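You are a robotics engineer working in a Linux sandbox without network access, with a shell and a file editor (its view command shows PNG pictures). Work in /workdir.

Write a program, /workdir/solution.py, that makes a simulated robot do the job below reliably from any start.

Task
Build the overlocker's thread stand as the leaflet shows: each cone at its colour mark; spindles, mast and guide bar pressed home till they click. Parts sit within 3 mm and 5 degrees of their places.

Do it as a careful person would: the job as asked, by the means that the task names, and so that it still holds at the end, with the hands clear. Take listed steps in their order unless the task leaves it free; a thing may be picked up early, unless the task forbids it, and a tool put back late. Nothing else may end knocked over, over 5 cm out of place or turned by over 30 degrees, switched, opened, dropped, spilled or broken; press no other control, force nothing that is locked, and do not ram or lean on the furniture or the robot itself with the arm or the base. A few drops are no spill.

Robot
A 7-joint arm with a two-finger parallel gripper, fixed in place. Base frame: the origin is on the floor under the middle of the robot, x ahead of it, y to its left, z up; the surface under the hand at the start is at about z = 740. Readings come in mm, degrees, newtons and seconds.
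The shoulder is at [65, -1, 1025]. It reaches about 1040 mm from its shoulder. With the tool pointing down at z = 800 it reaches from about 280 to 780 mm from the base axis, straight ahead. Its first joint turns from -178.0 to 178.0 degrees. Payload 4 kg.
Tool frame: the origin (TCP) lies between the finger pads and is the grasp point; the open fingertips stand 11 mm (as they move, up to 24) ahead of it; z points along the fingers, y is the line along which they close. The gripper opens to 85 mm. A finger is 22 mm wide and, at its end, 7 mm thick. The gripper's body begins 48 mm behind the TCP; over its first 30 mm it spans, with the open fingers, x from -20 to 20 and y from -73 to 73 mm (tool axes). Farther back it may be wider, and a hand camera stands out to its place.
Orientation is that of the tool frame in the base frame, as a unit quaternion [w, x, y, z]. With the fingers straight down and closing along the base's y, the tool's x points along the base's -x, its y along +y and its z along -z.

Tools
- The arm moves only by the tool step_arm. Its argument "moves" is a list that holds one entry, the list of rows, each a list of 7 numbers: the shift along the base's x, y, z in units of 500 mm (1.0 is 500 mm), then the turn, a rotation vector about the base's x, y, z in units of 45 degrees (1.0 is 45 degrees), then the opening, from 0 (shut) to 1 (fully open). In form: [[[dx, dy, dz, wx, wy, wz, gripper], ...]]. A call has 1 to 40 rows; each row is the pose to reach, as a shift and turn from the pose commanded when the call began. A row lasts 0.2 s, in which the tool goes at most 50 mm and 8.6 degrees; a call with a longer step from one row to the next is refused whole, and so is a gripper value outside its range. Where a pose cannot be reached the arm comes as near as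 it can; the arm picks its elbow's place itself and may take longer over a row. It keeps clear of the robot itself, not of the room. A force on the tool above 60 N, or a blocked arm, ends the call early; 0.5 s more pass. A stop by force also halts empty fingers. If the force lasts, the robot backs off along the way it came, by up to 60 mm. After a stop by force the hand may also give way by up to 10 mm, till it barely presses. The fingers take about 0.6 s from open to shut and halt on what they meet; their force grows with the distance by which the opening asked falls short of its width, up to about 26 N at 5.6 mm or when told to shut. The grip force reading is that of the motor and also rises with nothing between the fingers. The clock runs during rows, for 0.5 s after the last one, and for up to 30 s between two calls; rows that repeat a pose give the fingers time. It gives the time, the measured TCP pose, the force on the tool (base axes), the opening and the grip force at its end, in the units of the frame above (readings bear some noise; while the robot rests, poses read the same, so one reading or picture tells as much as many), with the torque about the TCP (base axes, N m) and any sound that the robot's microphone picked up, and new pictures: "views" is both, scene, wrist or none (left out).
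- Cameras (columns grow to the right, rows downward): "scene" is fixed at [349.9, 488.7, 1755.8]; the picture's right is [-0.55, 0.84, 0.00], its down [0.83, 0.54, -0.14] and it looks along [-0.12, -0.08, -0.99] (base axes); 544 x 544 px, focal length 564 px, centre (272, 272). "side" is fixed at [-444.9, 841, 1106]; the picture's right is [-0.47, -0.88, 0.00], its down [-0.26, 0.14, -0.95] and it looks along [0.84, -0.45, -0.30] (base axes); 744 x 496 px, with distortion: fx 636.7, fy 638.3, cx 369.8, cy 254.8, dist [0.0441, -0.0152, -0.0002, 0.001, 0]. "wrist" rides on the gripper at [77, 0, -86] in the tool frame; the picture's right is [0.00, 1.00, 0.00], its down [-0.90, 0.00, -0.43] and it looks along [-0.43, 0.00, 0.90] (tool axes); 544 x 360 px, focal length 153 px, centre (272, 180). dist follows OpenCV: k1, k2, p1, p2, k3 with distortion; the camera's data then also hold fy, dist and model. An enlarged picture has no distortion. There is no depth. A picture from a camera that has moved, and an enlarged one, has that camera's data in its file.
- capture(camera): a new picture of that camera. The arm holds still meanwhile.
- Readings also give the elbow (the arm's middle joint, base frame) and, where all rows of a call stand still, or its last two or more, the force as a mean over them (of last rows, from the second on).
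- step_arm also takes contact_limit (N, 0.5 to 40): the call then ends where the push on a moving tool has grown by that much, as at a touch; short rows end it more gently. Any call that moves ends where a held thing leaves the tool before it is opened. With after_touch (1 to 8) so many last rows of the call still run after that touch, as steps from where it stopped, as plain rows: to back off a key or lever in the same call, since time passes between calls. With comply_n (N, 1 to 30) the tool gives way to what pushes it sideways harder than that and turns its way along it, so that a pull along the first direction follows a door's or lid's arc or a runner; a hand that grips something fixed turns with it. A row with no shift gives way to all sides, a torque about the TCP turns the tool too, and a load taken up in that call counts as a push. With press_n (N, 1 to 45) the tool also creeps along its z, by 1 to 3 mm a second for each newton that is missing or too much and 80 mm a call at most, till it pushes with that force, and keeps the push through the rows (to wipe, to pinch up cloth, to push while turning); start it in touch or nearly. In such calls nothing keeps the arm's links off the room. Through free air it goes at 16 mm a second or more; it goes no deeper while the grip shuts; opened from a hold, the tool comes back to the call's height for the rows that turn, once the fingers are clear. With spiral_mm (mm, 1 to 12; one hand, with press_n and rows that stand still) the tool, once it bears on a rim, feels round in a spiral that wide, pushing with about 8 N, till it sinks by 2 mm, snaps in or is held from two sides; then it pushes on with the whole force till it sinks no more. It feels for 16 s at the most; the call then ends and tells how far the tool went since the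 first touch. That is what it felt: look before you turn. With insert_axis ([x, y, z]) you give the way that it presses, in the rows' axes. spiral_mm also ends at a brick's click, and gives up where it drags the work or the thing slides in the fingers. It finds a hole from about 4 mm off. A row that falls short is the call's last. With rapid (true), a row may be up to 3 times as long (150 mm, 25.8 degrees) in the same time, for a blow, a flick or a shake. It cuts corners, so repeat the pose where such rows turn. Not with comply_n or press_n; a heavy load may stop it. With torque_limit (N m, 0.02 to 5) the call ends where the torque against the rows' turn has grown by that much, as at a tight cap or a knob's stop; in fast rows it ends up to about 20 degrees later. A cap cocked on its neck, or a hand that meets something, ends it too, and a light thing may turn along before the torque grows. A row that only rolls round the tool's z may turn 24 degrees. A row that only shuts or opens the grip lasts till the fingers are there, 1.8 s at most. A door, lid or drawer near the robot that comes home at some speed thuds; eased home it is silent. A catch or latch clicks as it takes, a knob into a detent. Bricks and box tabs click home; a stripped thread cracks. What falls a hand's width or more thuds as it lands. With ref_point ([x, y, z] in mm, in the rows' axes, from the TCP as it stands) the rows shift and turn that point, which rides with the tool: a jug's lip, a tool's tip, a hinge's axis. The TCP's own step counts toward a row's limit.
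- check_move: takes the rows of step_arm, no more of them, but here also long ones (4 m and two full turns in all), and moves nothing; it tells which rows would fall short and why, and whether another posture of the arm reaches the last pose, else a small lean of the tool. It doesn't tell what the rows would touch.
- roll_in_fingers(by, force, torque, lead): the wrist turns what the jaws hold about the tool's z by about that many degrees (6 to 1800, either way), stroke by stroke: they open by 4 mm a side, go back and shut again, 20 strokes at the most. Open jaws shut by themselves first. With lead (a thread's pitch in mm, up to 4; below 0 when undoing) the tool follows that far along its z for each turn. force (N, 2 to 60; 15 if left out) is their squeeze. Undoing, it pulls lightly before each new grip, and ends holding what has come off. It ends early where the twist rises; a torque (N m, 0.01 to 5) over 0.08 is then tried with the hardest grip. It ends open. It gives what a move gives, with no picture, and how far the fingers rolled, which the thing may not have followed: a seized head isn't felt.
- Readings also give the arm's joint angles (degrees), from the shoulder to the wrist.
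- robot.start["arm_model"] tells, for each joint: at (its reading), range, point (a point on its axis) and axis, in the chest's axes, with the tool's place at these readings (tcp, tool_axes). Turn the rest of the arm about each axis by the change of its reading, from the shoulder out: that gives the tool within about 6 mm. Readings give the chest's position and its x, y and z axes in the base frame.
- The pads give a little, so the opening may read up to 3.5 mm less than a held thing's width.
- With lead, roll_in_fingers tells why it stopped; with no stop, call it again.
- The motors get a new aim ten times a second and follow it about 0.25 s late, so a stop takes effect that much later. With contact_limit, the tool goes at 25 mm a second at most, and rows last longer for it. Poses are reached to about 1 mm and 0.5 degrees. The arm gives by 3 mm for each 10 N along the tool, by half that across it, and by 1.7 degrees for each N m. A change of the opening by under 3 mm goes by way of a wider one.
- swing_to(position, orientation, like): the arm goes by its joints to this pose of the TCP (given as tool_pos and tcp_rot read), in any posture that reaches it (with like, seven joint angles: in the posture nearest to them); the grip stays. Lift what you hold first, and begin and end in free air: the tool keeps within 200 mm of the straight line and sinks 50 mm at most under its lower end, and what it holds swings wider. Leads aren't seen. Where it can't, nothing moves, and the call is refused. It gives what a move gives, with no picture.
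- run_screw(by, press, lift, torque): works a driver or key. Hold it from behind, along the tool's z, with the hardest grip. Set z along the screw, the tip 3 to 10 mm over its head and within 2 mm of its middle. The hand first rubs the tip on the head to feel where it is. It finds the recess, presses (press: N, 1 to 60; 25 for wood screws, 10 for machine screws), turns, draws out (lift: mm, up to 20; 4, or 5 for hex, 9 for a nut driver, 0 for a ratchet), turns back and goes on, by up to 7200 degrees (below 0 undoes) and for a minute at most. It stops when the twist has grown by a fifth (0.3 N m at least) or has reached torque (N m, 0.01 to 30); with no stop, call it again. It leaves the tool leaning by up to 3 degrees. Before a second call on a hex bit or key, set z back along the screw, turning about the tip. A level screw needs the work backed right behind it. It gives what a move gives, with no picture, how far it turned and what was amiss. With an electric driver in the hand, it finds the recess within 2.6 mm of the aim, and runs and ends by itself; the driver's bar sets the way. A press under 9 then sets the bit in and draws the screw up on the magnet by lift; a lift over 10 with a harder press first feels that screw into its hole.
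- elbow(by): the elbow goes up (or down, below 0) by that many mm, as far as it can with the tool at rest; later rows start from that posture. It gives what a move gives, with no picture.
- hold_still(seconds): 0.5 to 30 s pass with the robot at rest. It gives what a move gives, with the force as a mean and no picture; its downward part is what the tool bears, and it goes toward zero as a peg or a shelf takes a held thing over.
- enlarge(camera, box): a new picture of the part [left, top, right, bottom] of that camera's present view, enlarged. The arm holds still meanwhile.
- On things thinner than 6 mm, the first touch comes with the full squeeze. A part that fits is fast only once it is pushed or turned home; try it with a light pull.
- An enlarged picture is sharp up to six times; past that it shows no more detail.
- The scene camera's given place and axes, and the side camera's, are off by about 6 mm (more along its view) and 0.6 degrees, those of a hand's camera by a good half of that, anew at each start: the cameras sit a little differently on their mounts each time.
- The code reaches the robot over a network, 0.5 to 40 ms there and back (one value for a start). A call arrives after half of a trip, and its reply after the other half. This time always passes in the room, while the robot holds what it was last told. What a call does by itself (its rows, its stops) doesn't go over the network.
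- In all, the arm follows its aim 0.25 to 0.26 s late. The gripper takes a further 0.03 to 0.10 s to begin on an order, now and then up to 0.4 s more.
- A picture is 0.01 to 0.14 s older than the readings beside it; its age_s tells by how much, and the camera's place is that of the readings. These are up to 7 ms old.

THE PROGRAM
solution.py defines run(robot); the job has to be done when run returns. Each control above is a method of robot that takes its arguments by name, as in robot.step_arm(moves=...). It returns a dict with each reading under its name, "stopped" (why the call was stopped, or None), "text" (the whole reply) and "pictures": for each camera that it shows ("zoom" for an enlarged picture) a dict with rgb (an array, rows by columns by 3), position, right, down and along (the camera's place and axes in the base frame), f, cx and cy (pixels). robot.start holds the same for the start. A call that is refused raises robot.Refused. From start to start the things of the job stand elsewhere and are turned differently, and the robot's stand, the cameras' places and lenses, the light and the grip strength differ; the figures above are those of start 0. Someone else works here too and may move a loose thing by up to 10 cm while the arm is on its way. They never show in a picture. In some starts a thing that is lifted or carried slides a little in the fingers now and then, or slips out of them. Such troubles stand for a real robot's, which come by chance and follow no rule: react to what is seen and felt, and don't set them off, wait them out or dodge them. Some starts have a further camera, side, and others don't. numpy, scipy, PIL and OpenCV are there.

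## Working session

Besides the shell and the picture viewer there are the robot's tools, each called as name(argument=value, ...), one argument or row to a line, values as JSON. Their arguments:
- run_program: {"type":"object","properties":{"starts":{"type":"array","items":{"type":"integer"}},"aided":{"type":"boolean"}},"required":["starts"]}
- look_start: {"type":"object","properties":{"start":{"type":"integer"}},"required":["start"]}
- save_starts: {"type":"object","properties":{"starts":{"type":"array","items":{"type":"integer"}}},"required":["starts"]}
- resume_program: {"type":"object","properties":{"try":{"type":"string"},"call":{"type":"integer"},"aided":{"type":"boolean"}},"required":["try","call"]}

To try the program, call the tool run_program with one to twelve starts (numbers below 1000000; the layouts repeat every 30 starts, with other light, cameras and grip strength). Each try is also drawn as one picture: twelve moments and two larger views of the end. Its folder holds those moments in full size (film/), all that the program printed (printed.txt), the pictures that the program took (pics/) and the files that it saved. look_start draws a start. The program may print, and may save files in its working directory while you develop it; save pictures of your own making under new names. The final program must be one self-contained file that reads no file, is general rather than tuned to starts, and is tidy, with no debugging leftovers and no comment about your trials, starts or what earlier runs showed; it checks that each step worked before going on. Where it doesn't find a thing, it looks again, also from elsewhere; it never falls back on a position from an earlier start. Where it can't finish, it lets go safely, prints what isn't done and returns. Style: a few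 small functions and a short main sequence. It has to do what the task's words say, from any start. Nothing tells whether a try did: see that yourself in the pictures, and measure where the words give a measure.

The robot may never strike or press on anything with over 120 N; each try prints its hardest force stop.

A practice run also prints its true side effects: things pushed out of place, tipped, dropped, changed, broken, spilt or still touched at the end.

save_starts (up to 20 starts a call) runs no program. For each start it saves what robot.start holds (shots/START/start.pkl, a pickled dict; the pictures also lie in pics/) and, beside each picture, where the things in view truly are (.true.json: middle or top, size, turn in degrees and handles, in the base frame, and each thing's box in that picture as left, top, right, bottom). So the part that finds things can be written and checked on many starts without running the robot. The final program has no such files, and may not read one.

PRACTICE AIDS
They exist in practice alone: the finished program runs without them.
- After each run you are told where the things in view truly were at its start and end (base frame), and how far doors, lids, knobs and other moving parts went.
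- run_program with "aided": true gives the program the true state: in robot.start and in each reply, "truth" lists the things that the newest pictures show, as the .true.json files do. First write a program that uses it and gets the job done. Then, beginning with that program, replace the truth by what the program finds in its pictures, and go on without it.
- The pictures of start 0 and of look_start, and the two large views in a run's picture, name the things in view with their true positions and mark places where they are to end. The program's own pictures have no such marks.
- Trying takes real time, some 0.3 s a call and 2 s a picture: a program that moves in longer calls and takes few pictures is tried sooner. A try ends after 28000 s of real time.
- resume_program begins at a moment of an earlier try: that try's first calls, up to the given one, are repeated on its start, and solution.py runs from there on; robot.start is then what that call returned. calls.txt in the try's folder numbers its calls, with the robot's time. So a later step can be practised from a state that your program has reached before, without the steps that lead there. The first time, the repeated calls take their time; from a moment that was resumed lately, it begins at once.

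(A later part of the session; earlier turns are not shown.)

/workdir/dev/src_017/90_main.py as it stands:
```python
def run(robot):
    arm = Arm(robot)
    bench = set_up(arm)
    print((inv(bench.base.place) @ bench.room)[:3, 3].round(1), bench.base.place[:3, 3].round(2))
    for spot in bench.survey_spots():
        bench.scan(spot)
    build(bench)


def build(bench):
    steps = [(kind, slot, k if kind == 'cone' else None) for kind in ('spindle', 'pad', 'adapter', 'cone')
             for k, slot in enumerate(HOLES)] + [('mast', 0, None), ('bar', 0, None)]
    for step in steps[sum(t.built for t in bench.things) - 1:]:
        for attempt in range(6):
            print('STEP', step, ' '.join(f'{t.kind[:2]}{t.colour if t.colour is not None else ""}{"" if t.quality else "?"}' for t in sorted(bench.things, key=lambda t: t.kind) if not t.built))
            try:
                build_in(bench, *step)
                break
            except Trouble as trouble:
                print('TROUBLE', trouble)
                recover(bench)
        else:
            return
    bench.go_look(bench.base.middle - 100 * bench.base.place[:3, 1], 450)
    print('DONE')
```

```bash
cd /workdir && cat src/70_steps.py
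```

```text
# ---------------------------------------------------------------- picking and placing

@dataclass
class Handling:
    grips: tuple        # (the fingertips' height over the part's foot, its width there), the best first
    depth: float        # how far up the finger pads the grip's middle lies
    entry: float        # the foot's height over the table where it first meets what takes it
    seat: float         # the foot's height when the part is home
    clicks: bool = False


SPINDLE_TOP, MAST_TOP = 86, 262
HANDLING = {
    'spindle': Handling(((38, 10), (48, 10), (22, 10), (2, 10)), 15, BASE_TOP, 12, clicks=True),
    'pad': Handling(((1.5, 54),), 6.5, SPINDLE_TOP, BASE_TOP),
    'adapter': Handling(((2, 38),), 11, SPINDLE_TOP, BASE_TOP + 8),
    'cone': Handling(((58, 44), (68, 43), (78, 41), (35, 48)), 8, SPINDLE_TOP, BASE_TOP + 8),
    'mast': Handling(((170, 14), (120, 14), (70, 14), (225, 14), (20, 14)), 5, BASE_TOP, 12, clicks=True),
    'bar': Handling(((11.3, 32),), 7, MAST_TOP, MAST_TOP - 10, clicks=True),
}
# A squat part that is let go with a slight lean rights itself.
SET_DOWN_LEANS = {'spindle': (90,), 'pad': (0, 35), 'adapter': (0, 30, 40, 106), 'cone': (0, 94), 'mast': (90,),
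                  'bar': (0, 30, 40, 90)}
PRESS = 11
NUDGES = ((0, 0), (0, 0), (0, 1.3), (0, -1.3), (1.3, 0), (-1.3, 0), (0, 2.6), (0, -2.6))


@dataclass
class Grasp:
    thing: Thing
    at: np.ndarray      # the tool's pose in the frame of the part as it was seen
    hold: np.ndarray    # the part's pose in the tool frame, turned as it is to be built in
    width: float
    play: float         # by how much the open fingers are wider than the part
    dislike: float

    @property
    def tool(self):
        return self.thing.place @ self.at


def grasp_pose(point, low, depth, width, heading, tilt):
    """The tool's pose with the fingertips' lowest corner at height low and the pads centred on a point's vertical."""
    t = np.radians(abs(tilt)) + 1e-6
    inset = (min(depth / np.tan(t), 22 / np.cos(t) - depth * np.tan(t)) - depth * np.tan(t)) / 2
    side = 1 if tilt >= 0 else -1
    T = hand_pose((*point[:2], low), heading, tilt) @ pose((11 * side, 0, -fingertip(width)))
    return pose(-side * inset * np.cross(Z, T[:3, 1])) @ T


def standing_grips(thing, height, width, outward):
    """(tool pose, width, dislike) for taking a part that stands about upright."""
    frame = tipped(thing.place[:3, 3], bearing(thing.place[:3, 2]), lean(thing.place))
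    frame = frame @ pose(turn=-bearing(frame[:3, 0]) * Z)
    headings = outward + np.arange(-165, 166, 15) if thing.shape.round else bearing(thing.place[:3, 1]) + np.r_[0, 180]
    for heading, tilt in itertools.product(headings, range(-30, 51, 5)):
        T = frame @ grasp_pose((0, 0), height, HANDLING[thing.kind].depth, width, heading, tilt)
        yield T, width, 0.15 * abs(tilt - 15) + 0.03 * abs(wrap(heading - outward))


def lying_grips(thing, height, width, _):
    """(tool pose, width, dislike) for taking a part that lies, with the fingers slanted along its axis."""
    point = apply(thing.place, (height + HANDLING[thing.kind].depth) * Z)
    for heading, tilt in itertools.product(bearing(thing.place[:3, 2]) + np.r_[0, 180], (-30, -20, 0, 15, 30)):
        across = abs(hand_pose(point, heading, tilt)[:3, 1] @ thing.place[:3, :3])
        width = width if thing.shape.round else thing.shape.size[np.argmax(across)]
        sink = min(10, thing.shape.size[:2].min() / 2 - 1.5)
        yield grasp_pose(point, point[2] - sink, sink + 1.5, width, heading, tilt), width, 0.15 * abs(tilt + 30)


def edgewise_grips(thing, height, width, _):
    """(tool pose, width, dislike) for taking the guide bar by its hub, endwise or across, where it lies on its side."""
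    for turn, slant in itertools.product((0, 180), (5, 20, 30)):
        t, heading = np.radians(slant), bearing(thing.place[:3, 2]) + turn
        point = apply(thing.place, (height + 11 / np.cos(t)) * Z)
        yield grasp_pose(point, point[2] - 7.5, 22 * np.sin(t), width, heading, slant if turn else -slant), width, t
        yield grasp_pose(thing.middle, thing.middle[2] - 3, 8, 20, heading + 90, slant - 5), 20, t


def lengthwise_grips(thing):
    """(tool pose, width, dislike) for taking a short part by its two ends, where it lies close along something."""
    (width, _, length), axis = thing.shape.size, thing.place[:3, 2]
    frame = pose(thing.middle, (lean(thing.place) - 90) * unit(np.cross(Z, axis)))
    for side, tilt, inset in itertools.product((-90, 90), (-25, -10, -2, 2, 10, 25), (0.1, 0.35)):
        T = frame @ hand_pose(-min(7, width / 2 - 1.5) * Z, bearing(axis) + side, tilt)
        yield T @ pose((np.sign(tilt) * (11 - inset * width), 0, -fingertip(length))), length, 14 - 10 * inset


def grasps(bench, thing, flipped=False):
    """The ways to take a thing; a spindle that lies may go in with either end."""
    seen = Thing(thing.kind, thing.place @ thing.shape.end_for_end()) if flipped else thing
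    grips = standing_grips if lean(thing.place) < 45 else edgewise_grips if thing.kind == 'bar' else lying_grips
    ways = [(T, width, dislike + 3 * rank) for rank, grip in enumerate(HANDLING[thing.kind].grips)
            for T, width, dislike in grips(seen, *grip, bench.arm.outward(thing.middle))]
    if thing.kind in ('spindle', 'adapter') and 85 < lean(thing.place) < 110 and not flipped:
        ways += lengthwise_grips(thing)
    for T, width, dislike in ways:
        at = inv(seen.place) @ T
        spin = bearing(at[:3, 1]) if thing.shape.round else 180 * (at[0, 1] < 0)
        dislike += sum(15 for bad in bench.failed if norm((T - bad)[:3, 3]) < 20 and abs(T[:3, 1] @ bad[:3, 1]) > 0.8)
        for play in (min(14, 85 - width), 7):
            yield Grasp(thing, inv(thing.place) @ T, inv(at) @ pose(turn=spin * Z), width, play, dislike + 14 - play)
    if thing.kind == 'spindle' and lean(thing.place) > 45 and not flipped:
        yield from grasps(bench, thing, flipped=True)


def overhead(bench, T, hold):
    """About where the tool will be when it carries a part over everything, above T."""
    hang = max(27, -(T[:3, :3] @ hold[:3, 3])[2])
    return raised(T, max(40, bench.safe_height() - 27 + hang - T[2, 3]))


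def strain(bench, T, hold):
    """How much the arm dislikes working at T: a straight or upturned wrist is a last resort."""
    ends = T, overhead(bench, T, hold)
    return next((cost for bend, cost in ((15, 0), (-60, 20 * (lean(T) > 125)))
                 if all(bench.arm.reaches(end, bend) for end in ends)), np.inf)


def best_placing(bench, thing, hold, width, target):
    """(merit, the hand's clearance, the part's turn) for the best way to bring a held part to a target pose."""
    options = []
    for turn in np.arange(-165, 181, 15) if thing.shape.round else (0, 180):
        T = target @ pose(turn=turn * Z) @ inv(hold)
        cost = strain(bench, T, hold) if -35 < hand_tilt(T) < 75 and abs(T[2, 1]) < 0.3 else np.inf
        if cost < np.inf:
            room = bench.clearance(apply(T, hand_points(width + 7)), thing)
            options.append((min(room, 10) - 30 * (room < 0) - 0.02 * abs(turn) - cost, room, turn))
    return max(options, default=(-99, -99, 0))


def grasp_room(bench, grasp):
    return bench.clearance(apply(grasp.tool, hand_points(grasp.width + grasp.play)), grasp.thing)


def plan(bench, things, target, least=3):
    """The grasp that leaves most room, both where the part is and where it goes; None if there is too little."""
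    best, merit, placings = None, -np.inf, {}
    for grasp in (g for thing in things for g in sorted(grasps(bench, thing), key=lambda g: g.dislike)):
        cost = grasp.dislike + (strain(bench, grasp.tool, grasp.hold) if 20 - grasp.dislike > merit else 0)
        room = grasp_room(bench, grasp) if 20 - cost > merit else least
        if room > least:
            key = tuple(grasp.hold.round(1).flat)
            if key not in placings:
                placings[key] = best_placing(bench, grasp.thing, grasp.hold, grasp.width, target)
            if placings[key][1] > least and min(room, 10) + placings[key][0] - cost > merit:
                best, merit = grasp, min(room, 10) + placings[key][0] - cost
    return best


def first(options):
    return next(filter(None, options), None)


def plan_move(bench, thing, will_do):
    """A grasp and a free spot that will do for setting a part down elsewhere."""
    for angle in SET_DOWN_LEANS[thing.kind]:
        for spot in bench.free_spots(thing, angle) if angle < lean(thing.place) + 30 else []:
            grasp = will_do(spot) and plan(bench, [thing], spot)
            if grasp:
                return grasp, spot
    return None


def plan_own_move(bench, thing, target):
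    """A grasp and a free spot that leave a part more upright, or such that it can go on to its target."""
    return plan_move(bench, thing, lambda spot: lean(spot) < lean(thing.place) - 30
                     or plan(bench.changed([thing]), [Thing(thing.kind, spot)], target))


def plan_room(bench, thing, target):
    """The move that frees a part which is hemmed in or lies awkwardly: its own, or that of another in its way."""
    def in_the_way(other):
        return (other.top - bench.room[2, 3] + 40) / (other.gap(thing.middle[None] * (1, 1, 0))[0].clip(0) + 25)

    def frees(gone, come=()):
        then = bench.changed(gone, come)
        return plan(then, [thing], target) or plan_own_move(then, thing, target)

    def moves():
        yield plan_own_move(bench, thing, target)
        others = [t for t in bench.things if t is not thing and t.quality and not t.built
                  and t.kind not in ('block', 'spindle')]
        others, enough = sorted(others, key=in_the_way, reverse=True)[:4], []
        for group in (group for count in (1, 2, 3, 4) for group in itertools.combinations(others, count)):
            if not any(fewer < set(group) for fewer in enough) and frees(group):
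                enough.append(set(group))
                for other in group:
                    yield plan_move(bench, other, lambda spot: frees(group, [Thing(other.kind, spot)]))

    return first(moves())


def look_round(bench, grasp):
    """From well above a part, looks whether it is still there and still free."""
    thing = grasp.thing
    picture = bench.arm.look(thing.middle * (1, 1, 0) + circle(190, bench.room[2, 3])[:, 0])
    bench.notice(picture, thing.middle, (140, 140), ('pad', 'adapter', 'cone'))
    if thing not in bench.things:
        raise Trouble(f'the {thing.kind} is no longer where it was')
    if grasp_room(bench, grasp) < -1:
        raise Trouble(f'something is in the way beside the {thing.kind}')


def aim_at(bench, thing):
    """From just above a part, measures its place, or that of the block in which it stands."""
    guide = (thing.kind == 'spindle' and not thing.astray and first(bench.of('block'))) or thing
    along, before = [t for t in bench.of('spindle') if guide is not thing and not t.astray], guide.place
    picture = bench.arm.look(apply(guide.place, guide.shape.corners() + 15 * np.sign(guide.shape.corners() - Z)))
    seen = bench.see_again(picture, guide)
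    print('  aim', thing.kind, round(guide.quality, 2), (guide.place - before)[:3, 3])  #dbg
    for spindle in along:
        spindle.place, spindle.quality = guide.place @ inv(before) @ spindle.place, guide.quality
    if not seen:
        raise Trouble(f'the {thing.kind} is no longer where it was')


def pick(bench, grasp):
    """Takes up a part; one that has fallen into its hole is pressed home there instead."""
    arm, thing = bench.arm, grasp.thing
    over = thing.top - grasp.tool[2, 3] + 32
    bench.straighten_arm()
    arm.opening = grasp.width + grasp.play
    print('  pick', thing.kind, apply(inv(bench.base.place), thing.middle), 'tilt', round(hand_tilt(grasp.tool)), 'twist', round(arm.twist(grasp.tool)), 'w', grasp.width, grasp.play, 'room', round(grasp_room(bench, grasp)))  #dbg
    bench.travel(raised(grasp.tool, max(over + 25, bench.safe_height() - grasp.tool[2, 3])))
    look_round(bench, grasp)
    bench.travel(raised(grasp.tool, over + 25))
    aim_at(bench, thing)
    arm.settle(raised(grasp.tool, over))
    thing.quality = 0
    if arm.follow([raised(arm.aim, grasp.tool[2, 3] - arm.tool[2, 3])], contact_limit=5):
        bench.failed.append(grasp.tool)
        raise Trouble(f'the fingers met something beside the {thing.kind}')
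    arm.settle(grasp.tool)
    arm.grip(0)
    print('  gripped', arm.width, arm.force, arm.reply['grasp_force'], arm.reply['joint angles'])  #dbg
    if thing.kind == 'mast' and abs(arm.width - (24 - grasp.width)) < 2:    # it lies on its other face
        grasp.width, grasp.hold = 24 - grasp.width, grasp.hold @ pose(turn=90 * Z)
    bench.grasp = grasp
    check_grip(bench)
    bench.held, bench.hold = thing, inv(arm.tool) @ grasp.tool @ grasp.hold
    bench.things.remove(thing)
    socket = bench.socket(thing) if HANDLING[thing.kind].clicks else None
    if socket is not None and seat(bench, arm.tool) == 'home':
        thing.place, thing.built = socket, True
        let_go(bench)
    else:
        arm.follow([raised(arm.aim, 25)], step=8)
        check_grip(bench)


def check_grip(bench):
    if not -5.5 < bench.arm.width - bench.grasp.width < 3.5:
        raise Trouble(f'the {bench.grasp.thing.kind} is not firmly in the fingers')


def measure_hold(bench):
    """Looks how the part sits in the fingers; if it isn't as it was, tries the ways it can have slid."""
    arm, shape = bench.arm, bench.held.shape
    check_grip(bench)
    picture = arm.look(apply(arm.tool @ bench.hold, shape.corners() + 8 * np.sign(shape.corners() - Z)))

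    def refit(hold):
        x, quality, shown = fit([picture], shape, lambda x, p: (p.camera, arm.tool @ pose(x[:3], x[3:]) @ hold),
                                (2, 1, 2, 0.5, 1.5, 0.5), 3)
        hold = pose(x[:3], x[3:]) @ hold
        slide = arm.tool[:3, :3] @ (hold @ inv(bench.hold))[:3, 3]
        doubt = norm(slide * (60 / bench.grasp.width, 60 / bench.grasp.width, 1)) + norm(rotvec(hold @ inv(bench.hold)))
        return quality * min(1, shown / 0.4) - 0.004 * doubt, hold

    quality, hold = refit(bench.hold)
    first = quality  #dbg
    if quality < 0.76:
        down = -arm.tool[2, :3]
        slides = itertools.product(np.arange(-5, 31, 2.5), (-4, 0, 4), (-10, -4, 0, 4, 10))
        quality, hold = max((refit(pose(fall * down + side * np.cross(Y, down) + 15 * Z, pitch * Y) @ pose(-15 * Z)
                                   @ bench.hold) for fall, side, pitch in slides), key=lambda attempt: attempt[0])
    E = hold @ inv(bench.hold)  #dbg
    print('  hold', E[:3, 3], rotvec(E), round(first, 2), round(quality, 2), arm.width, 'SLID' * bool(norm(E[:3, 3]) > 3))  #dbg
    if quality < 0.5:
        raise Trouble(f'it is not clear how the {bench.held.kind} sits in the fingers')
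    bench.hold = hold


def foot_height(bench):
    return (bench.arm.tool @ bench.hold)[2, 3] - bench.room[2, 3]


def lower(bench):
    """Lowers the held part till it meets something, slowly at the way in and at the seat."""
    arm, how, now = bench.arm, HANDLING[bench.held.kind], foot_height(bench)
    heights = np.r_[how.entry + 3:how.entry - 6:-1.3, how.entry - 6:how.seat + 3:-5, how.seat + 3:how.seat - 8:-1.3]
    arm.follow([raised(arm.aim, height - now) for height in heights if height < now], contact_limit=4)
    print('  down', (inv(bench.base.place) @ arm.tool @ bench.hold)[:3, 3], arm.force)  #dbg
    check_grip(bench)


def press(bench, goal):
    """Presses the held part down till it clicks or sinks, keeping the yielding arm over the goal, and eases off."""
    arm, start, eased = bench.arm, foot_height(bench), bench.arm.aim
    for _ in range(16):
        if arm.clicked or foot_height(bench) < start - 4:
            break
        if norm(arm.force) > PRESS:
            arm.follow([eased] * 3, step=3)
            break
        arm.follow([pose(0.6 * (goal - arm.tool)[:3, 3] * (1, 1, 0) - 1.4 * Z) @ arm.aim])
    print('  press', _, (inv(bench.base.place) @ arm.tool @ bench.hold)[:3, 3], arm.force)  #dbg
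    check_grip(bench)


def seat(bench, goal):
    """Lowers and presses the held part, and lifts it out again unless it went home: 'home', 'loose' or 'missed'."""
    arm, how = bench.arm, HANDLING[bench.held.kind]

    def is_deep():
        return foot_height(bench) < how.seat + 2.5

    def is_home():
        return arm.clicked if how.clicks else is_deep()

    arm.clicked = False
    for _ in range(3):
        lower(bench)
        met = foot_height(bench)
        if not is_home():
            press(bench, goal)
        if is_home():
            return 'home'
        if foot_height(bench) > met - 4:
            break
    deep = is_deep()
    held_fast = arm.follow([raised(arm.aim, how.entry + 10 - foot_height(bench))], step=3, contact_limit=6)
    if how.entry == BASE_TOP and 1.5 < abs(met - how.entry) < 5:
        sight = (bench.hold - arm.mount)[:3, 3]
        bench.hold = pose(sight * (how.entry - met) / (arm.tool[2, :3] @ sight)) @ bench.hold
    return 'home' if held_fast and (deep or arm.clicked) else 'loose' if deep else 'missed'


def insert(bench, slot):
    """Brings the held part to its place and puts it in, feeling for the way."""
    arm, thing, grasp = bench.arm, bench.held, bench.grasp
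    how, outcomes = HANDLING[thing.kind], []

    def placing():
        _, room, turn = best_placing(bench, thing, bench.hold, grasp.width, bench.seat(thing.kind, slot))
        if room < -1:
            raise Trouble(f'the hand has no room to put the {thing.kind} in')
        return turn

    def at(height, x=0, y=0):
        return bench.base.place @ pose((slot + x, y, height), turn * Z) @ inv(bench.hold)

    plain = {'spindle': (np.sign(slot) * 87 - slot, 0), 'mast': (0, -20)}.get(thing.kind, (0, 0))
    turn = placing()
    bench.travel(overhead(bench, at(how.entry, 0, -100), bench.hold))
    bench.find_base()
    bench.travel(at(how.entry + 30, *plain))
    print('  joints', arm.reply['joint angles'], 'turn', turn)  #dbg
    for nudge in NUDGES:
        measure_hold(bench)
        placing()
        arm.follow([at(how.entry + 30), at(how.entry + 10)])
        if not bench.check_base(slot, 0.6):
            raise Trouble('the base is no longer where it was')
        arm.settle(at(how.entry + 4, *nudge))
        outcomes.append(seat(bench, at(how.seat, *nudge)))
        if 'home' in outcomes:
            thing.place = bench.seat(thing.kind, slot)
            return
        arm.follow([at(how.entry + 30), at(how.entry + 30, *plain)])
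        if outcomes.count('loose') == 2 and lean(thing.place) > 45:
            bench.hold, grasp.hold = (hold @ thing.shape.end_for_end() for hold in (bench.hold, grasp.hold))
            raise Trouble(f'this end of the {thing.kind} does not click')
    raise Trouble(f'the {thing.kind} does not go in')


def set_down(bench, place):
    """Lowers the held part to a pose on the table till it touches, and lets go."""
    arm, thing = bench.arm, bench.held
    bench.travel(raised(place, 45) @ inv(bench.hold))
    with contextlib.suppress(Trouble):
        measure_hold(bench)
    arm.settle(raised(place, 45) @ inv(bench.hold))
    arm.follow([raised(arm.aim, -60)], step=4, contact_limit=4)
    print('  set down', thing.kind, thing.shape.bottom(arm.tool @ bench.hold) - bench.room[2, 3])  #dbg
    thing.place = place
    let_go(bench)


def let_go(bench):
    """Opens the fingers a little and lifts them clear of the part."""
    arm, thing = bench.arm, bench.held
    arm.follow([arm.tool])
    if lean(thing.place) > 45 and thing.shape.round:
        arm.grip(arm.width + 3.5)
        arm.call('hold_still', seconds=2)    # it comes to rest between the fingers instead of rolling off
    arm.grip(arm.width + 8)
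    bench.things.append(thing)
    bench.held, thing.quality = None, 1
    arm.follow([raised(arm.aim, max(30, thing.top + 45 - arm.tool[2, 3]))], step=15)


def sits_at(thing, place):
    off = inv(place) @ thing.place
    return norm(off[:2, 3]) < 3 and abs(off[2, 3]) < 5 and lean(off) < 5


def is_seen_in_place(bench, thing):
    picture = bench.arm.look(apply(thing.place, thing.shape.corners() * 1.15))
    place, quality = fit_free([picture], thing.shape, thing.place, 1.5, 3)
    print('  seat', (inv(thing.place) @ place)[:3, 3], round(lean(place), 1), round(quality, 2))  #dbg
    return quality > 0.55 and sits_at(thing, place)


def fetch(bench, wanted):
    """Takes up a part so that it can go to its place; first makes room for that if need be."""
    for _ in range(4):
        things = bench.find(wanted)
        grasp = plan(bench, [t for t in things if t.astray], wanted.place) or plan(bench, things, wanted.place)
        move = None if grasp else first(plan_room(bench, thing, wanted.place) for thing in things)
        if not move:
            break
        aside, spot = move
        print('  ASIDE', aside.thing.kind, aside.thing.colour, apply(inv(bench.base.place), spot[:3, 3]), round(lean(spot)), round(bearing((inv(bench.base.place) @ spot)[:3, 2])))  #dbg
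        pick(bench, aside)
        if aside.thing.built:
            return aside.thing
        set_down(bench, spot @ pose(turn=best_placing(bench, aside.thing, bench.hold, aside.width, spot)[2] * Z))
        if aside.thing in things:
            aside.thing.quality = 0
    grasp = grasp or plan(bench, things, wanted.place, least=0)
    if not grasp:
        raise Trouble(f'the hand has no room to take the {wanted.kind}')
    pick(bench, grasp)
    return grasp.thing


def build_in(bench, kind, slot, colour):
    """One step of the leaflet: a part goes to its place, and is heard or seen to be there."""
    print('STEP', (kind, slot, colour), ' '.join(f'{t.kind[:2]}{t.colour if t.colour is not None else ""}{"" if t.quality else "?"}' for t in sorted(bench.things, key=lambda t: t.kind) if not t.built))  #dbg
    wanted, clicks = Thing(kind, bench.seat(kind, slot), colour=colour), HANDLING[kind].clicks
    while not any(sits_at(t, bench.seat(kind, slot)) for t in bench.of(kind, built=True)):
        thing = next((t for t in bench.find(wanted) if not clicks and sits_at(t, wanted.place)), None)
        if not thing:
            thing = fetch(bench, wanted)
            if thing.built:
                continue
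            insert(bench, slot)
            let_go(bench)
            if not clicks and not is_seen_in_place(bench, thing):
                thing.quality = 0
                raise Trouble(f'the {kind} is not seen in its place')
        thing.place, thing.built = bench.seat(kind, slot), True


def recover(bench):
    """Gets the hand empty and clear after a mishap: what it still holds goes back to where it was."""
    arm, thing = bench.arm, bench.held
    print('  recover', arm.width, apply(inv(bench.base.place), arm.tool[:3, 3]), arm.reply['stopped'])  #dbg
    if thing and arm.opening == 0:
        bench.failed.append(bench.grasp.tool)
        if arm.cramped:
            bench.straighten_arm()
        set_down(bench, bench.grasp.tool @ bench.grasp.hold)
    elif thing:
        thing.place, thing.astray, bench.held = pose((*arm.tool[:2, 3], bench.room[2, 3])), True, None
        bench.things.append(thing)
    elif arm.opening == 0:
        arm.grip(arm.width + 8)
    arm.follow([raised(arm.aim, max(0, bench.safe_height() - arm.aim[2, 3]))], step=15)
    arm.grip(85)
```

```bash
cd /workdir && cat src/90_main.py; sed -n 1,300p src/60_bench.py
```

```text
# ---------------------------------------------------------------- the job

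STEPS = [(kind, slot, mark if kind == 'cone' else None) for kind in ('spindle', 'pad', 'adapter', 'cone')
         for mark, slot in enumerate(HOLES)] + [('mast', 0, None), ('bar', 0, None)]


def persist(action, tries, remedy=None):
    """Does something; after a mishap, applies the remedy and tries again."""
    for attempt in range(tries):
        try:
            if attempt and remedy:
                remedy()
            return action()
        except Trouble as trouble:
            print('TROUBLE', trouble)  #dbg
            if attempt == tries - 1 or isinstance(trouble, Lost):
                raise


def survey(bench):
    bench.untouched = [bench.scan(spot) for spot in bench.survey_spots()]


def in_order(bench, steps):
    """The leaflet's order; of the cones the nearest goes first, so that none is carried over another."""
    way = {t.colour: norm(t.middle - apply(bench.base.place, -100 * Y)) for t in bench.of('cone')}
    return sorted(steps, key=lambda step: (list(HANDLING).index(step[0]), way.get(step[2], 0)))


def inspect(bench):
    """From well clear of the stand, looks whether the cones, and the bar on its mast, are still in place."""
    doubted = bench.of('cone', built=True) + bench.of('bar', built=True)
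    for turn in (0, 40, -40):
        if doubted:
            bench.go_look(bench.base.middle + 120 * Z, 330, turn, (45, 40, 50, 35))
            doubted = [t for t in doubted if not is_seen_in_place(bench, t)]
    if doubted:
        raise Trouble('not seen in place: ' + ', '.join(t.kind for t in doubted))


def run(robot):
    arm, bench, left = Arm(robot), None, list(STEPS)
    try:
        bench = persist(lambda: set_up(arm), 3)
        persist(lambda: survey(bench), 3, lambda: recover(bench))
        left = in_order(bench, left)
        left = prepare(bench, left)  #dbg
        while left:
            persist(lambda: build_in(bench, *left[0]), 8, lambda: recover(bench))
            left.pop(0)
        persist(lambda: inspect(bench), 2, lambda: recover(bench))
        print('The thread stand is built.')
    except Trouble as trouble:
        print(f'Stopped: {trouble}. Not done:', ', '.join(kind for kind, *_ in left) or 'the last check')
        if bench:
            with contextlib.suppress(Trouble):
                persist(lambda: recover(bench), 3)


def prepare(bench, left): return left  #dbg
# ---------------------------------------------------------------- what is where

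# How each kind is laid out: (the lean of its axis, the level of its clearest edges, the turns to try).
LAID_OUT = {
    'base': (0, BASE_TOP, np.arange(0, 360, 2)),
    'block': (0, 22, np.arange(0, 90, 5)),
    'pad': (0, 8, [0]),
    'adapter': (0, 34, [0]),
    'cone': (0, 108, [0]),
    'mast': (90, 10, np.arange(0, 180, 1.5)),
    'bar': (0, 10, np.arange(0, 180, 1.5)),
}
# The leans in which a part may come to rest after a fall, the steadiest first.
LEANS = {'spindle': (90, 0), 'pad': (0, 30, 75), 'adapter': (0, 106, 180), 'cone': (0, 94),
         'mast': (90, 70, 45), 'bar': (0, 90)}
# Where a kind's colour is read, and the range of (brightness, red over green, blue over green) it lies in.
TINTS = {
    'base': (line((-150, 20, 24), (150, 20, 24)), (-9, -9, -9), (9, 9, 9)),
    'block': (circle(12, 22), (-1.2, 0.1, -0.7), (0.5, 0.5, -0.1)),
    'spindle': (circle(2, 74), (-1.2, -0.12, -0.12), (1, 0.12, 0.2)),
    'pad': (circle(17, 8), (-1.7, -0.12, -0.06), (-0.4, 0.12, 0.2)),
    'adapter': (circle(9, 34), (-1.5, -1.2, -0.9), (0.3, -0.2, -0.12)),
    'cone': (circle(9.5, 108), (-0.7, -0.12, -0.17), (1, 0.15, 0.12)),
    'mast': (line((0, 5, 0), (0, 5, 250)), (-1.6, -0.2, -0.25), (1, 0.2, 0.25)),
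    'bar': (line((-110, 0, 6), (110, 0, 6)), (-0.5, -0.12, -0.17), (1, 0.15, 0.12)),
}
WALL_BEHIND_LEAFLET, LEAFLET_LEAN = 108, 12.8
STEEP = 30, 35, 25, 40, 20, 15, 45
VIEW = 190, 160     # half the size of the table's patch that one scan covers


@dataclass(eq=False)
class Thing:
    kind: str
    place: np.ndarray
    quality: float = 1
    colour: int = None
    built: bool = False
    astray: bool = False    # found again after a mishap; it may rest on other things

    @property
    def shape(self):
        return SHAPES[self.kind]

    @property
    def count(self):
        """How many like it there are."""
        return 4 if self.kind in ('spindle', 'pad', 'adapter') else 1

    @property
    def middle(self):
        return apply(self.place, self.shape.size[2] / 2 * Z)

    @property
    def top(self):
        return apply(self.place, self.shape.corners())[:, 2].max()

    @property
    def screen(self):
        """A box that hides what lies behind this thing."""
        return self.place, *self.shape.corners()[[0, -1]] * ((0.75, 0.75, 1) if self.shape.round else 1)

    def gap(self, points):
        """How far points are from the column under this thing's top; height counts threefold."""
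        size, top = self.shape.size, self.top
        if self.kind == 'bar' and lean(self.place) < 20:
            top = top - np.interp(abs((points - self.middle) @ self.place[:3, 0]), (20, 45), (0, 9))
        if self.shape.round and lean(self.place) < 20:
            radius = size[0] / 2
            if self.kind == 'cone':
                radius = np.interp(points[:, 2] - self.place[2, 3], (10, 99, 101), (26.3, 19.5, 12.3))
            beside = norm((points - self.middle)[:, :2], axis=1) - radius
        else:
            level = abs(self.place[2, :3]) < 0.7
            beside = (abs((points - self.middle) @ self.place[:3, :3]) - size / 2)[:, level].max(1)
        return np.maximum(beside, 3 * (points[:, 2] - top))


class Bench:
    """What stands on the table, and the ways to look at it and to move over it."""

    def __init__(self, arm):
        self.arm, self.things, self.white, self.marks = arm, [], None, None
        self.base = self.room = self.held = self.hold = self.grasp = None
        self.failed = []        # tool poses of grasps that did not work out
        self.untouched = []     # pictures of the table from before the work began

    def of(self, kind, built=False):
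        return [thing for thing in self.things if thing.kind == kind and thing.built == built]

    def changed(self, gone, come=()):
        """The bench as it would be with some things gone and others come."""
        bench = copy.copy(self)
        bench.things = [t for t in self.things if t not in gone] + list(come)
        return bench

    def window(self, spot):
        """The level pose on the table under a spot."""
        return pose((*spot[:2], self.room[2, 3]), rotvec(self.room))

    def tint(self, picture, points, rank=50):
        """(brightness, red over green, blue over green) as logarithms, against the base's colour."""
        r, g, b = np.log((picture.colour(points, rank) + 1) / self.white)
        return np.array([(r + g + b) / 3, r - g, b - g])

    def room_gap(self, points):
        """How far points are from the table, the leaflet and the wall."""
        x, y, z = apply(inv(self.room), points).T
        leaflet = np.max([z * np.tan(np.radians(LEAFLET_LEAN)) - y, abs(x) - 215, z - 300], axis=0)
        return np.min([3 * z, leaflet, WALL_BEHIND_LEAFLET - y], axis=0)

    def clearance(self, points, skip=None):
        near = [t for t in self.things if t is not skip and t is not self.held
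                and norm((t.middle - points[0])[:2]) < 250 + max(t.shape.size[:2]) / 2]
        return min([self.room_gap(points).min()] + [thing.gap(points).min() for thing in near])

    # ---- moving

    def safe_height(self, *tools):
        """The TCP's height at which the hand and its load pass over everything."""
        hang = [27]
        if self.held:
            hang += [T[2, 3] - apply(T @ self.hold, self.held.shape.corners())[:, 2].min() for T in tools]
        return max([self.room[2, 3] + 108] + [t.top for t in self.things if t is not self.held]) + max(hang) + 30

    def travel(self, goal):
        """Up, over by a lane well in front of the leaflet, and down to the goal."""
        arm, start = self.arm, self.arm.aim
        height = self.safe_height(start, goal)
        up, over = (raised(T, max(0, height - T[2, 3])) for T in (start, goal))
        way = [up, over]
        if norm(over[:3, 3] - up[:3, 3]) > 100 or norm(rotvec(goal @ inv(start))) > 30:
            lane = [pose(-self.room[:3, 1] * max(0, apply(inv(self.room), T[:3, 3])[1] + 110)) @ T for T in way]
            ends = np.array([(*T[:3, 3], arm.twist(T), hand_tilt(T)) for T in lane])
            way[1:1] = [hand_pose(place, arm.outward(place) + twist, tilt)
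                        for *place, twist, tilt in np.linspace(*ends, 7)]
        way = [arm.within_reach(T) for T in way] + [goal]
        way = [T for before, T in zip([start] + way, way) if abs(T - before).max() > 1e-3]
        if arm.follow(way) or not arm.is_at(goal, 6):
            raise Trouble('the arm was stopped on its way')

    def straighten_arm(self):
        """If the arm is cramped, its elbow has wandered or its wrist flipped, swings it upright, high in front."""
        arm, place = self.arm, apply(self.room, (-100, -230, 0))
        joints = arm.reply['joint angles']
        if not (arm.cramped or abs(joints[2]) > 30 or abs(joints[4]) > 90 or joints[5] < 0):
            return
        print('  STRAIGHTEN', joints)  #dbg
        for tilt in (5, 25, 45, 5):
            T = hand_pose(place, arm.outward(place), tilt)
            T = raised(T, self.safe_height(T, arm.aim) + 50 - place[2])
            with contextlib.suppress(Trouble):
                self.travel(T)
            with contextlib.suppress(Trouble):
                return arm.swing(T)
            print('  REFUSED', arm.reply['joint angles'])  #dbg
            arm.note(arm.call('elbow', by=300))
        raise Trouble('the arm cannot be straightened')

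    def go_look(self, point, distance, turn=0, tilts=(15, 20, 10, 25, 5, 30, 35, 40)):
        """Brings the hand camera to that distance from a point, with a free view of it."""
        self.straighten_arm()
        for extra, side, tilt in itertools.product((0, 40, 80, 120), (0, 30, -30, 60, -60), tilts):
            T = hand_pose((0, 0, 0), bearing(self.room[:3, 1]) + turn + side, tilt)
            T[:3, 3] = point - apply(T, self.arm.mount[:3, 3] + unit(np.array([-0.15, 0, 1])) * (distance + extra))
            if (self.arm.reaches(T) and self.arm.reaches(raised(T, max(0, self.safe_height(T) - T[2, 3])))
                    and self.clearance(apply(T, hand_points(self.arm.opening))) > 25):
                return self.travel(T)
        raise Trouble('no view of that spot is within reach')

    # ---- looking

    def has_its_colour(self, picture, thing):
        """Whether a thing looks like its kind in colour; notes a cone's thread colour."""
        spot, low, high = TINTS[thing.kind]
        thread, lying = circle(16, 99), thing.shape.round and lean(thing.place) > 45
        if lying:
            width, _, length = thing.shape.size
            spot = thread = np.vstack([line((x, 0, 0.2 * length), (x, 0, 0.8 * length))
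                                       for x in np.linspace(-0.3, 0.3, 4) * width])
        if thing.kind == 'cone':
            gaps = norm(self.marks - self.tint(picture, apply(thing.place, thread[:, 0])), axis=1)
            thing.colour = int(np.argmin(gaps))
            if lying:
                return gaps.min() < 0.7
        rank = 85 if lying and thing.kind == 'spindle' else 50    # its flanks mirror the table
        tint = self.tint(picture, apply(thing.place, spot[:, 0]), rank)
        return np.all((low < tint) & (tint < high))

    def see_again(self, picture, thing):
        """Measures a known thing anew; it becomes doubtful if it isn't there."""
        place, quality, shown = fit_resting([picture], thing.shape, thing.place)
        seen = quality > (0.4 if thing.astray or thing.kind == 'block' else 0.55) and shown > 0.35
        thing.place, thing.quality = (place, quality + 0.05) if seen else (thing.place, 0)
        return seen

    def notice(self, picture, spot, half, kinds):
        """Brings what is known of these kinds round a spot up to date, as far as they rest as they were laid out."""
        window = self.window(spot)
        kept = [t for t in self.things if t.built]
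        loose = [t for t in self.things if not t.built]
        for thing in loose:
            if (thing.kind in kinds and (abs(apply(inv(window), thing.middle)[:2]) < half).all()
                    and picture.shows(apply(thing.place, thing.shape.corners())).all()):
                self.see_again(picture, thing)
        for kind in kinds:
            for place, quality, shown in matches(picture, kind, window, half, 6):
                thing = Thing(kind, place, quality)
                if quality > (0.5 if kind == 'block' else 0.62) and shown > 0.8 and self.has_its_colour(picture, thing):
                    loose.append(thing)
        for thing in sorted(loose, key=lambda t: (not t.quality, not t.astray, t.kind == 'pad', t.kind == 'mast',
                                                  -t.quality)):
            if thing.astray and thing.quality or self.is_possible(thing, kept):
                kept.append(thing)
        self.things = kept

    def is_possible(self, thing, others):
        """Whether a thing could be where it seems to be, beside the others."""
        core = apply(thing.place, thing.shape.corners() * (0.6, 0.6, 1))
        core = np.vstack([core, thing.middle]) * (1, 1, 0) + (self.room[2, 3] + 1) * Z
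        rivals = [t for t in others if {t.kind, thing.kind} != {'spindle', 'block'}]
        alike = sum((t.kind, t.colour) == (thing.kind, thing.colour) for t in others)
        most = 8 if thing.quality and thing.count > 1 else thing.count
        return alike < most and self.room_gap(core).min() > 0 and all(t.gap(core).min() > 0 for t in rivals)

    def count_spindles(self, picture, block):
        """Notes in which of the block's holes a spindle stands."""
        holes = [Thing('spindle', block.place @ pose((x, y, 4))) for x, y in BLOCK_HOLES]
        if block.quality and picture.shows(np.array([apply(t.place, 74 * Z) for t in holes])).all():
            self.things = [t for t in self.things if t.kind != 'spindle' or t.built or t.astray]
            filled = [t for t in holes if self.has_its_colour(picture, t)]
            if len(filled) + sum(t.kind == 'spindle' for t in self.things) > 4:    # one may lie across a hole
                filled = [t for t in filled if fit_free([picture], t.shape, t.place, 2, 2)[1] > 0.52]
            self.things += filled

    def scan(self, spot, turn=0, but=None):
        """Looks at the table round a spot, for all kinds but one."""
        spot = self.window(spot)[:3, 3]
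        self.go_look(spot, 360, turn)
        picture = self.arm.look(spot + circle(160, 0)[:, 0])
        self.notice(picture, spot, VIEW, [kind for kind in LAID_OUT if kind not in ('base', but)])
        for block in self.of('block'):
            self.count_spindles(picture, block)
        return picture

    def survey_spots(self):
        return self.on_table([(0, -50), (-270, -30), (-270, -220), (0, -230), (270, -220), (270, -30)])

    def on_table(self, spots):
        """Points on the table, given sideways from the base's middle and backward from the leaflet's foot."""
        across = apply(inv(self.room), self.base.middle)[0]
        return apply(self.room, [(across + x, y, 0) for x, y in spots])

    def free_spots(self, thing, angle):
        """Poses with that lean on the bare table round the base, the farthest from all things first."""
        reach = 320 - max(thing.shape.size) / 2
        spots, options = self.on_table(itertools.product(np.linspace(-reach, reach, 29), range(-280, -59, 20))), []
        others = [t for t in self.things if t is not thing]
        turns = {'mast': (90, -90), 'bar': (0, 180)}.get(thing.kind, (0,) if angle < 45 else (180, 90, -90, 0))
        for turn in turns:
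            rest = pose(turn=rotvec(self.room) + turn * Z) @ thing.shape.rest(angle)
            rest = pose(-apply(rest, thing.shape.size[2] / 2 * Z) * (1, 1, 0)) @ rest
            points = (spots[:, None] + apply(rest, thing.shape.edges[::2, 0]) * (1, 1, 0)).reshape(-1, 3)
            gaps = np.array([t.gap(points).reshape(len(spots), -1).min(1) for t in others])
            merit = (gaps.T - [(t.top - self.room[2, 3]) / 4 for t in others]).min(1).clip(None, 55)
            merit[(gaps.min(0) < 8) | (gaps[others.index(self.base)] < 30)] = -np.inf
            for _ in range(4):
                best = np.argmax(merit)
                options.append((merit[best], pose(spots[best]) @ rest))
                merit[norm(spots - spots[best], axis=1) < 80] = -np.inf
        return [place for merit, place in sorted(options, key=lambda option: -option[0]) if merit > -np.inf]

    # ---- searching

    def seats(self, kind):
        return [self.seat(kind, slot) for slot in ((0,) if kind in ('mast', 'bar') else HOLES)]

    def socket(self, thing):
        """The seat that a part is in or on its way down to, if any."""
        how = HANDLING[thing.kind]
        for seat in self.seats(thing.kind):
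            off = inv(seat) @ thing.place
            if norm(off[:2, 3]) < 4 and -5 < off[2, 3] < how.entry - how.seat and lean(off) < 12:
                return seat
        return None

    def nests(self, kind):
        """Poses in which a fallen part may have caught in a loose thing: a spindle in its block, a cone on another."""
        if kind == 'spindle':
            return [block.place @ tipped((x, y, 10), toward, 12) for block in self.of('block')
                    for x, y in BLOCK_HOLES for toward in range(0, 360, 45)]
        return [cone.place @ pose(82 * Z) for cone in self.of('cone') if kind == 'cone']

    def is_caught(self, thing):
        return self.socket(thing) is not None or any(
            norm((inv(nest) @ thing.place)[:3, 3]) < 9 and lean(inv(nest) @ thing.place) < 15
            for nest in self.nests(thing.kind))

    def is_borne(self, thing, within):
        """Whether a part rests on something, rather than in the air or, unless it is plain to see, inside a thing."""
```

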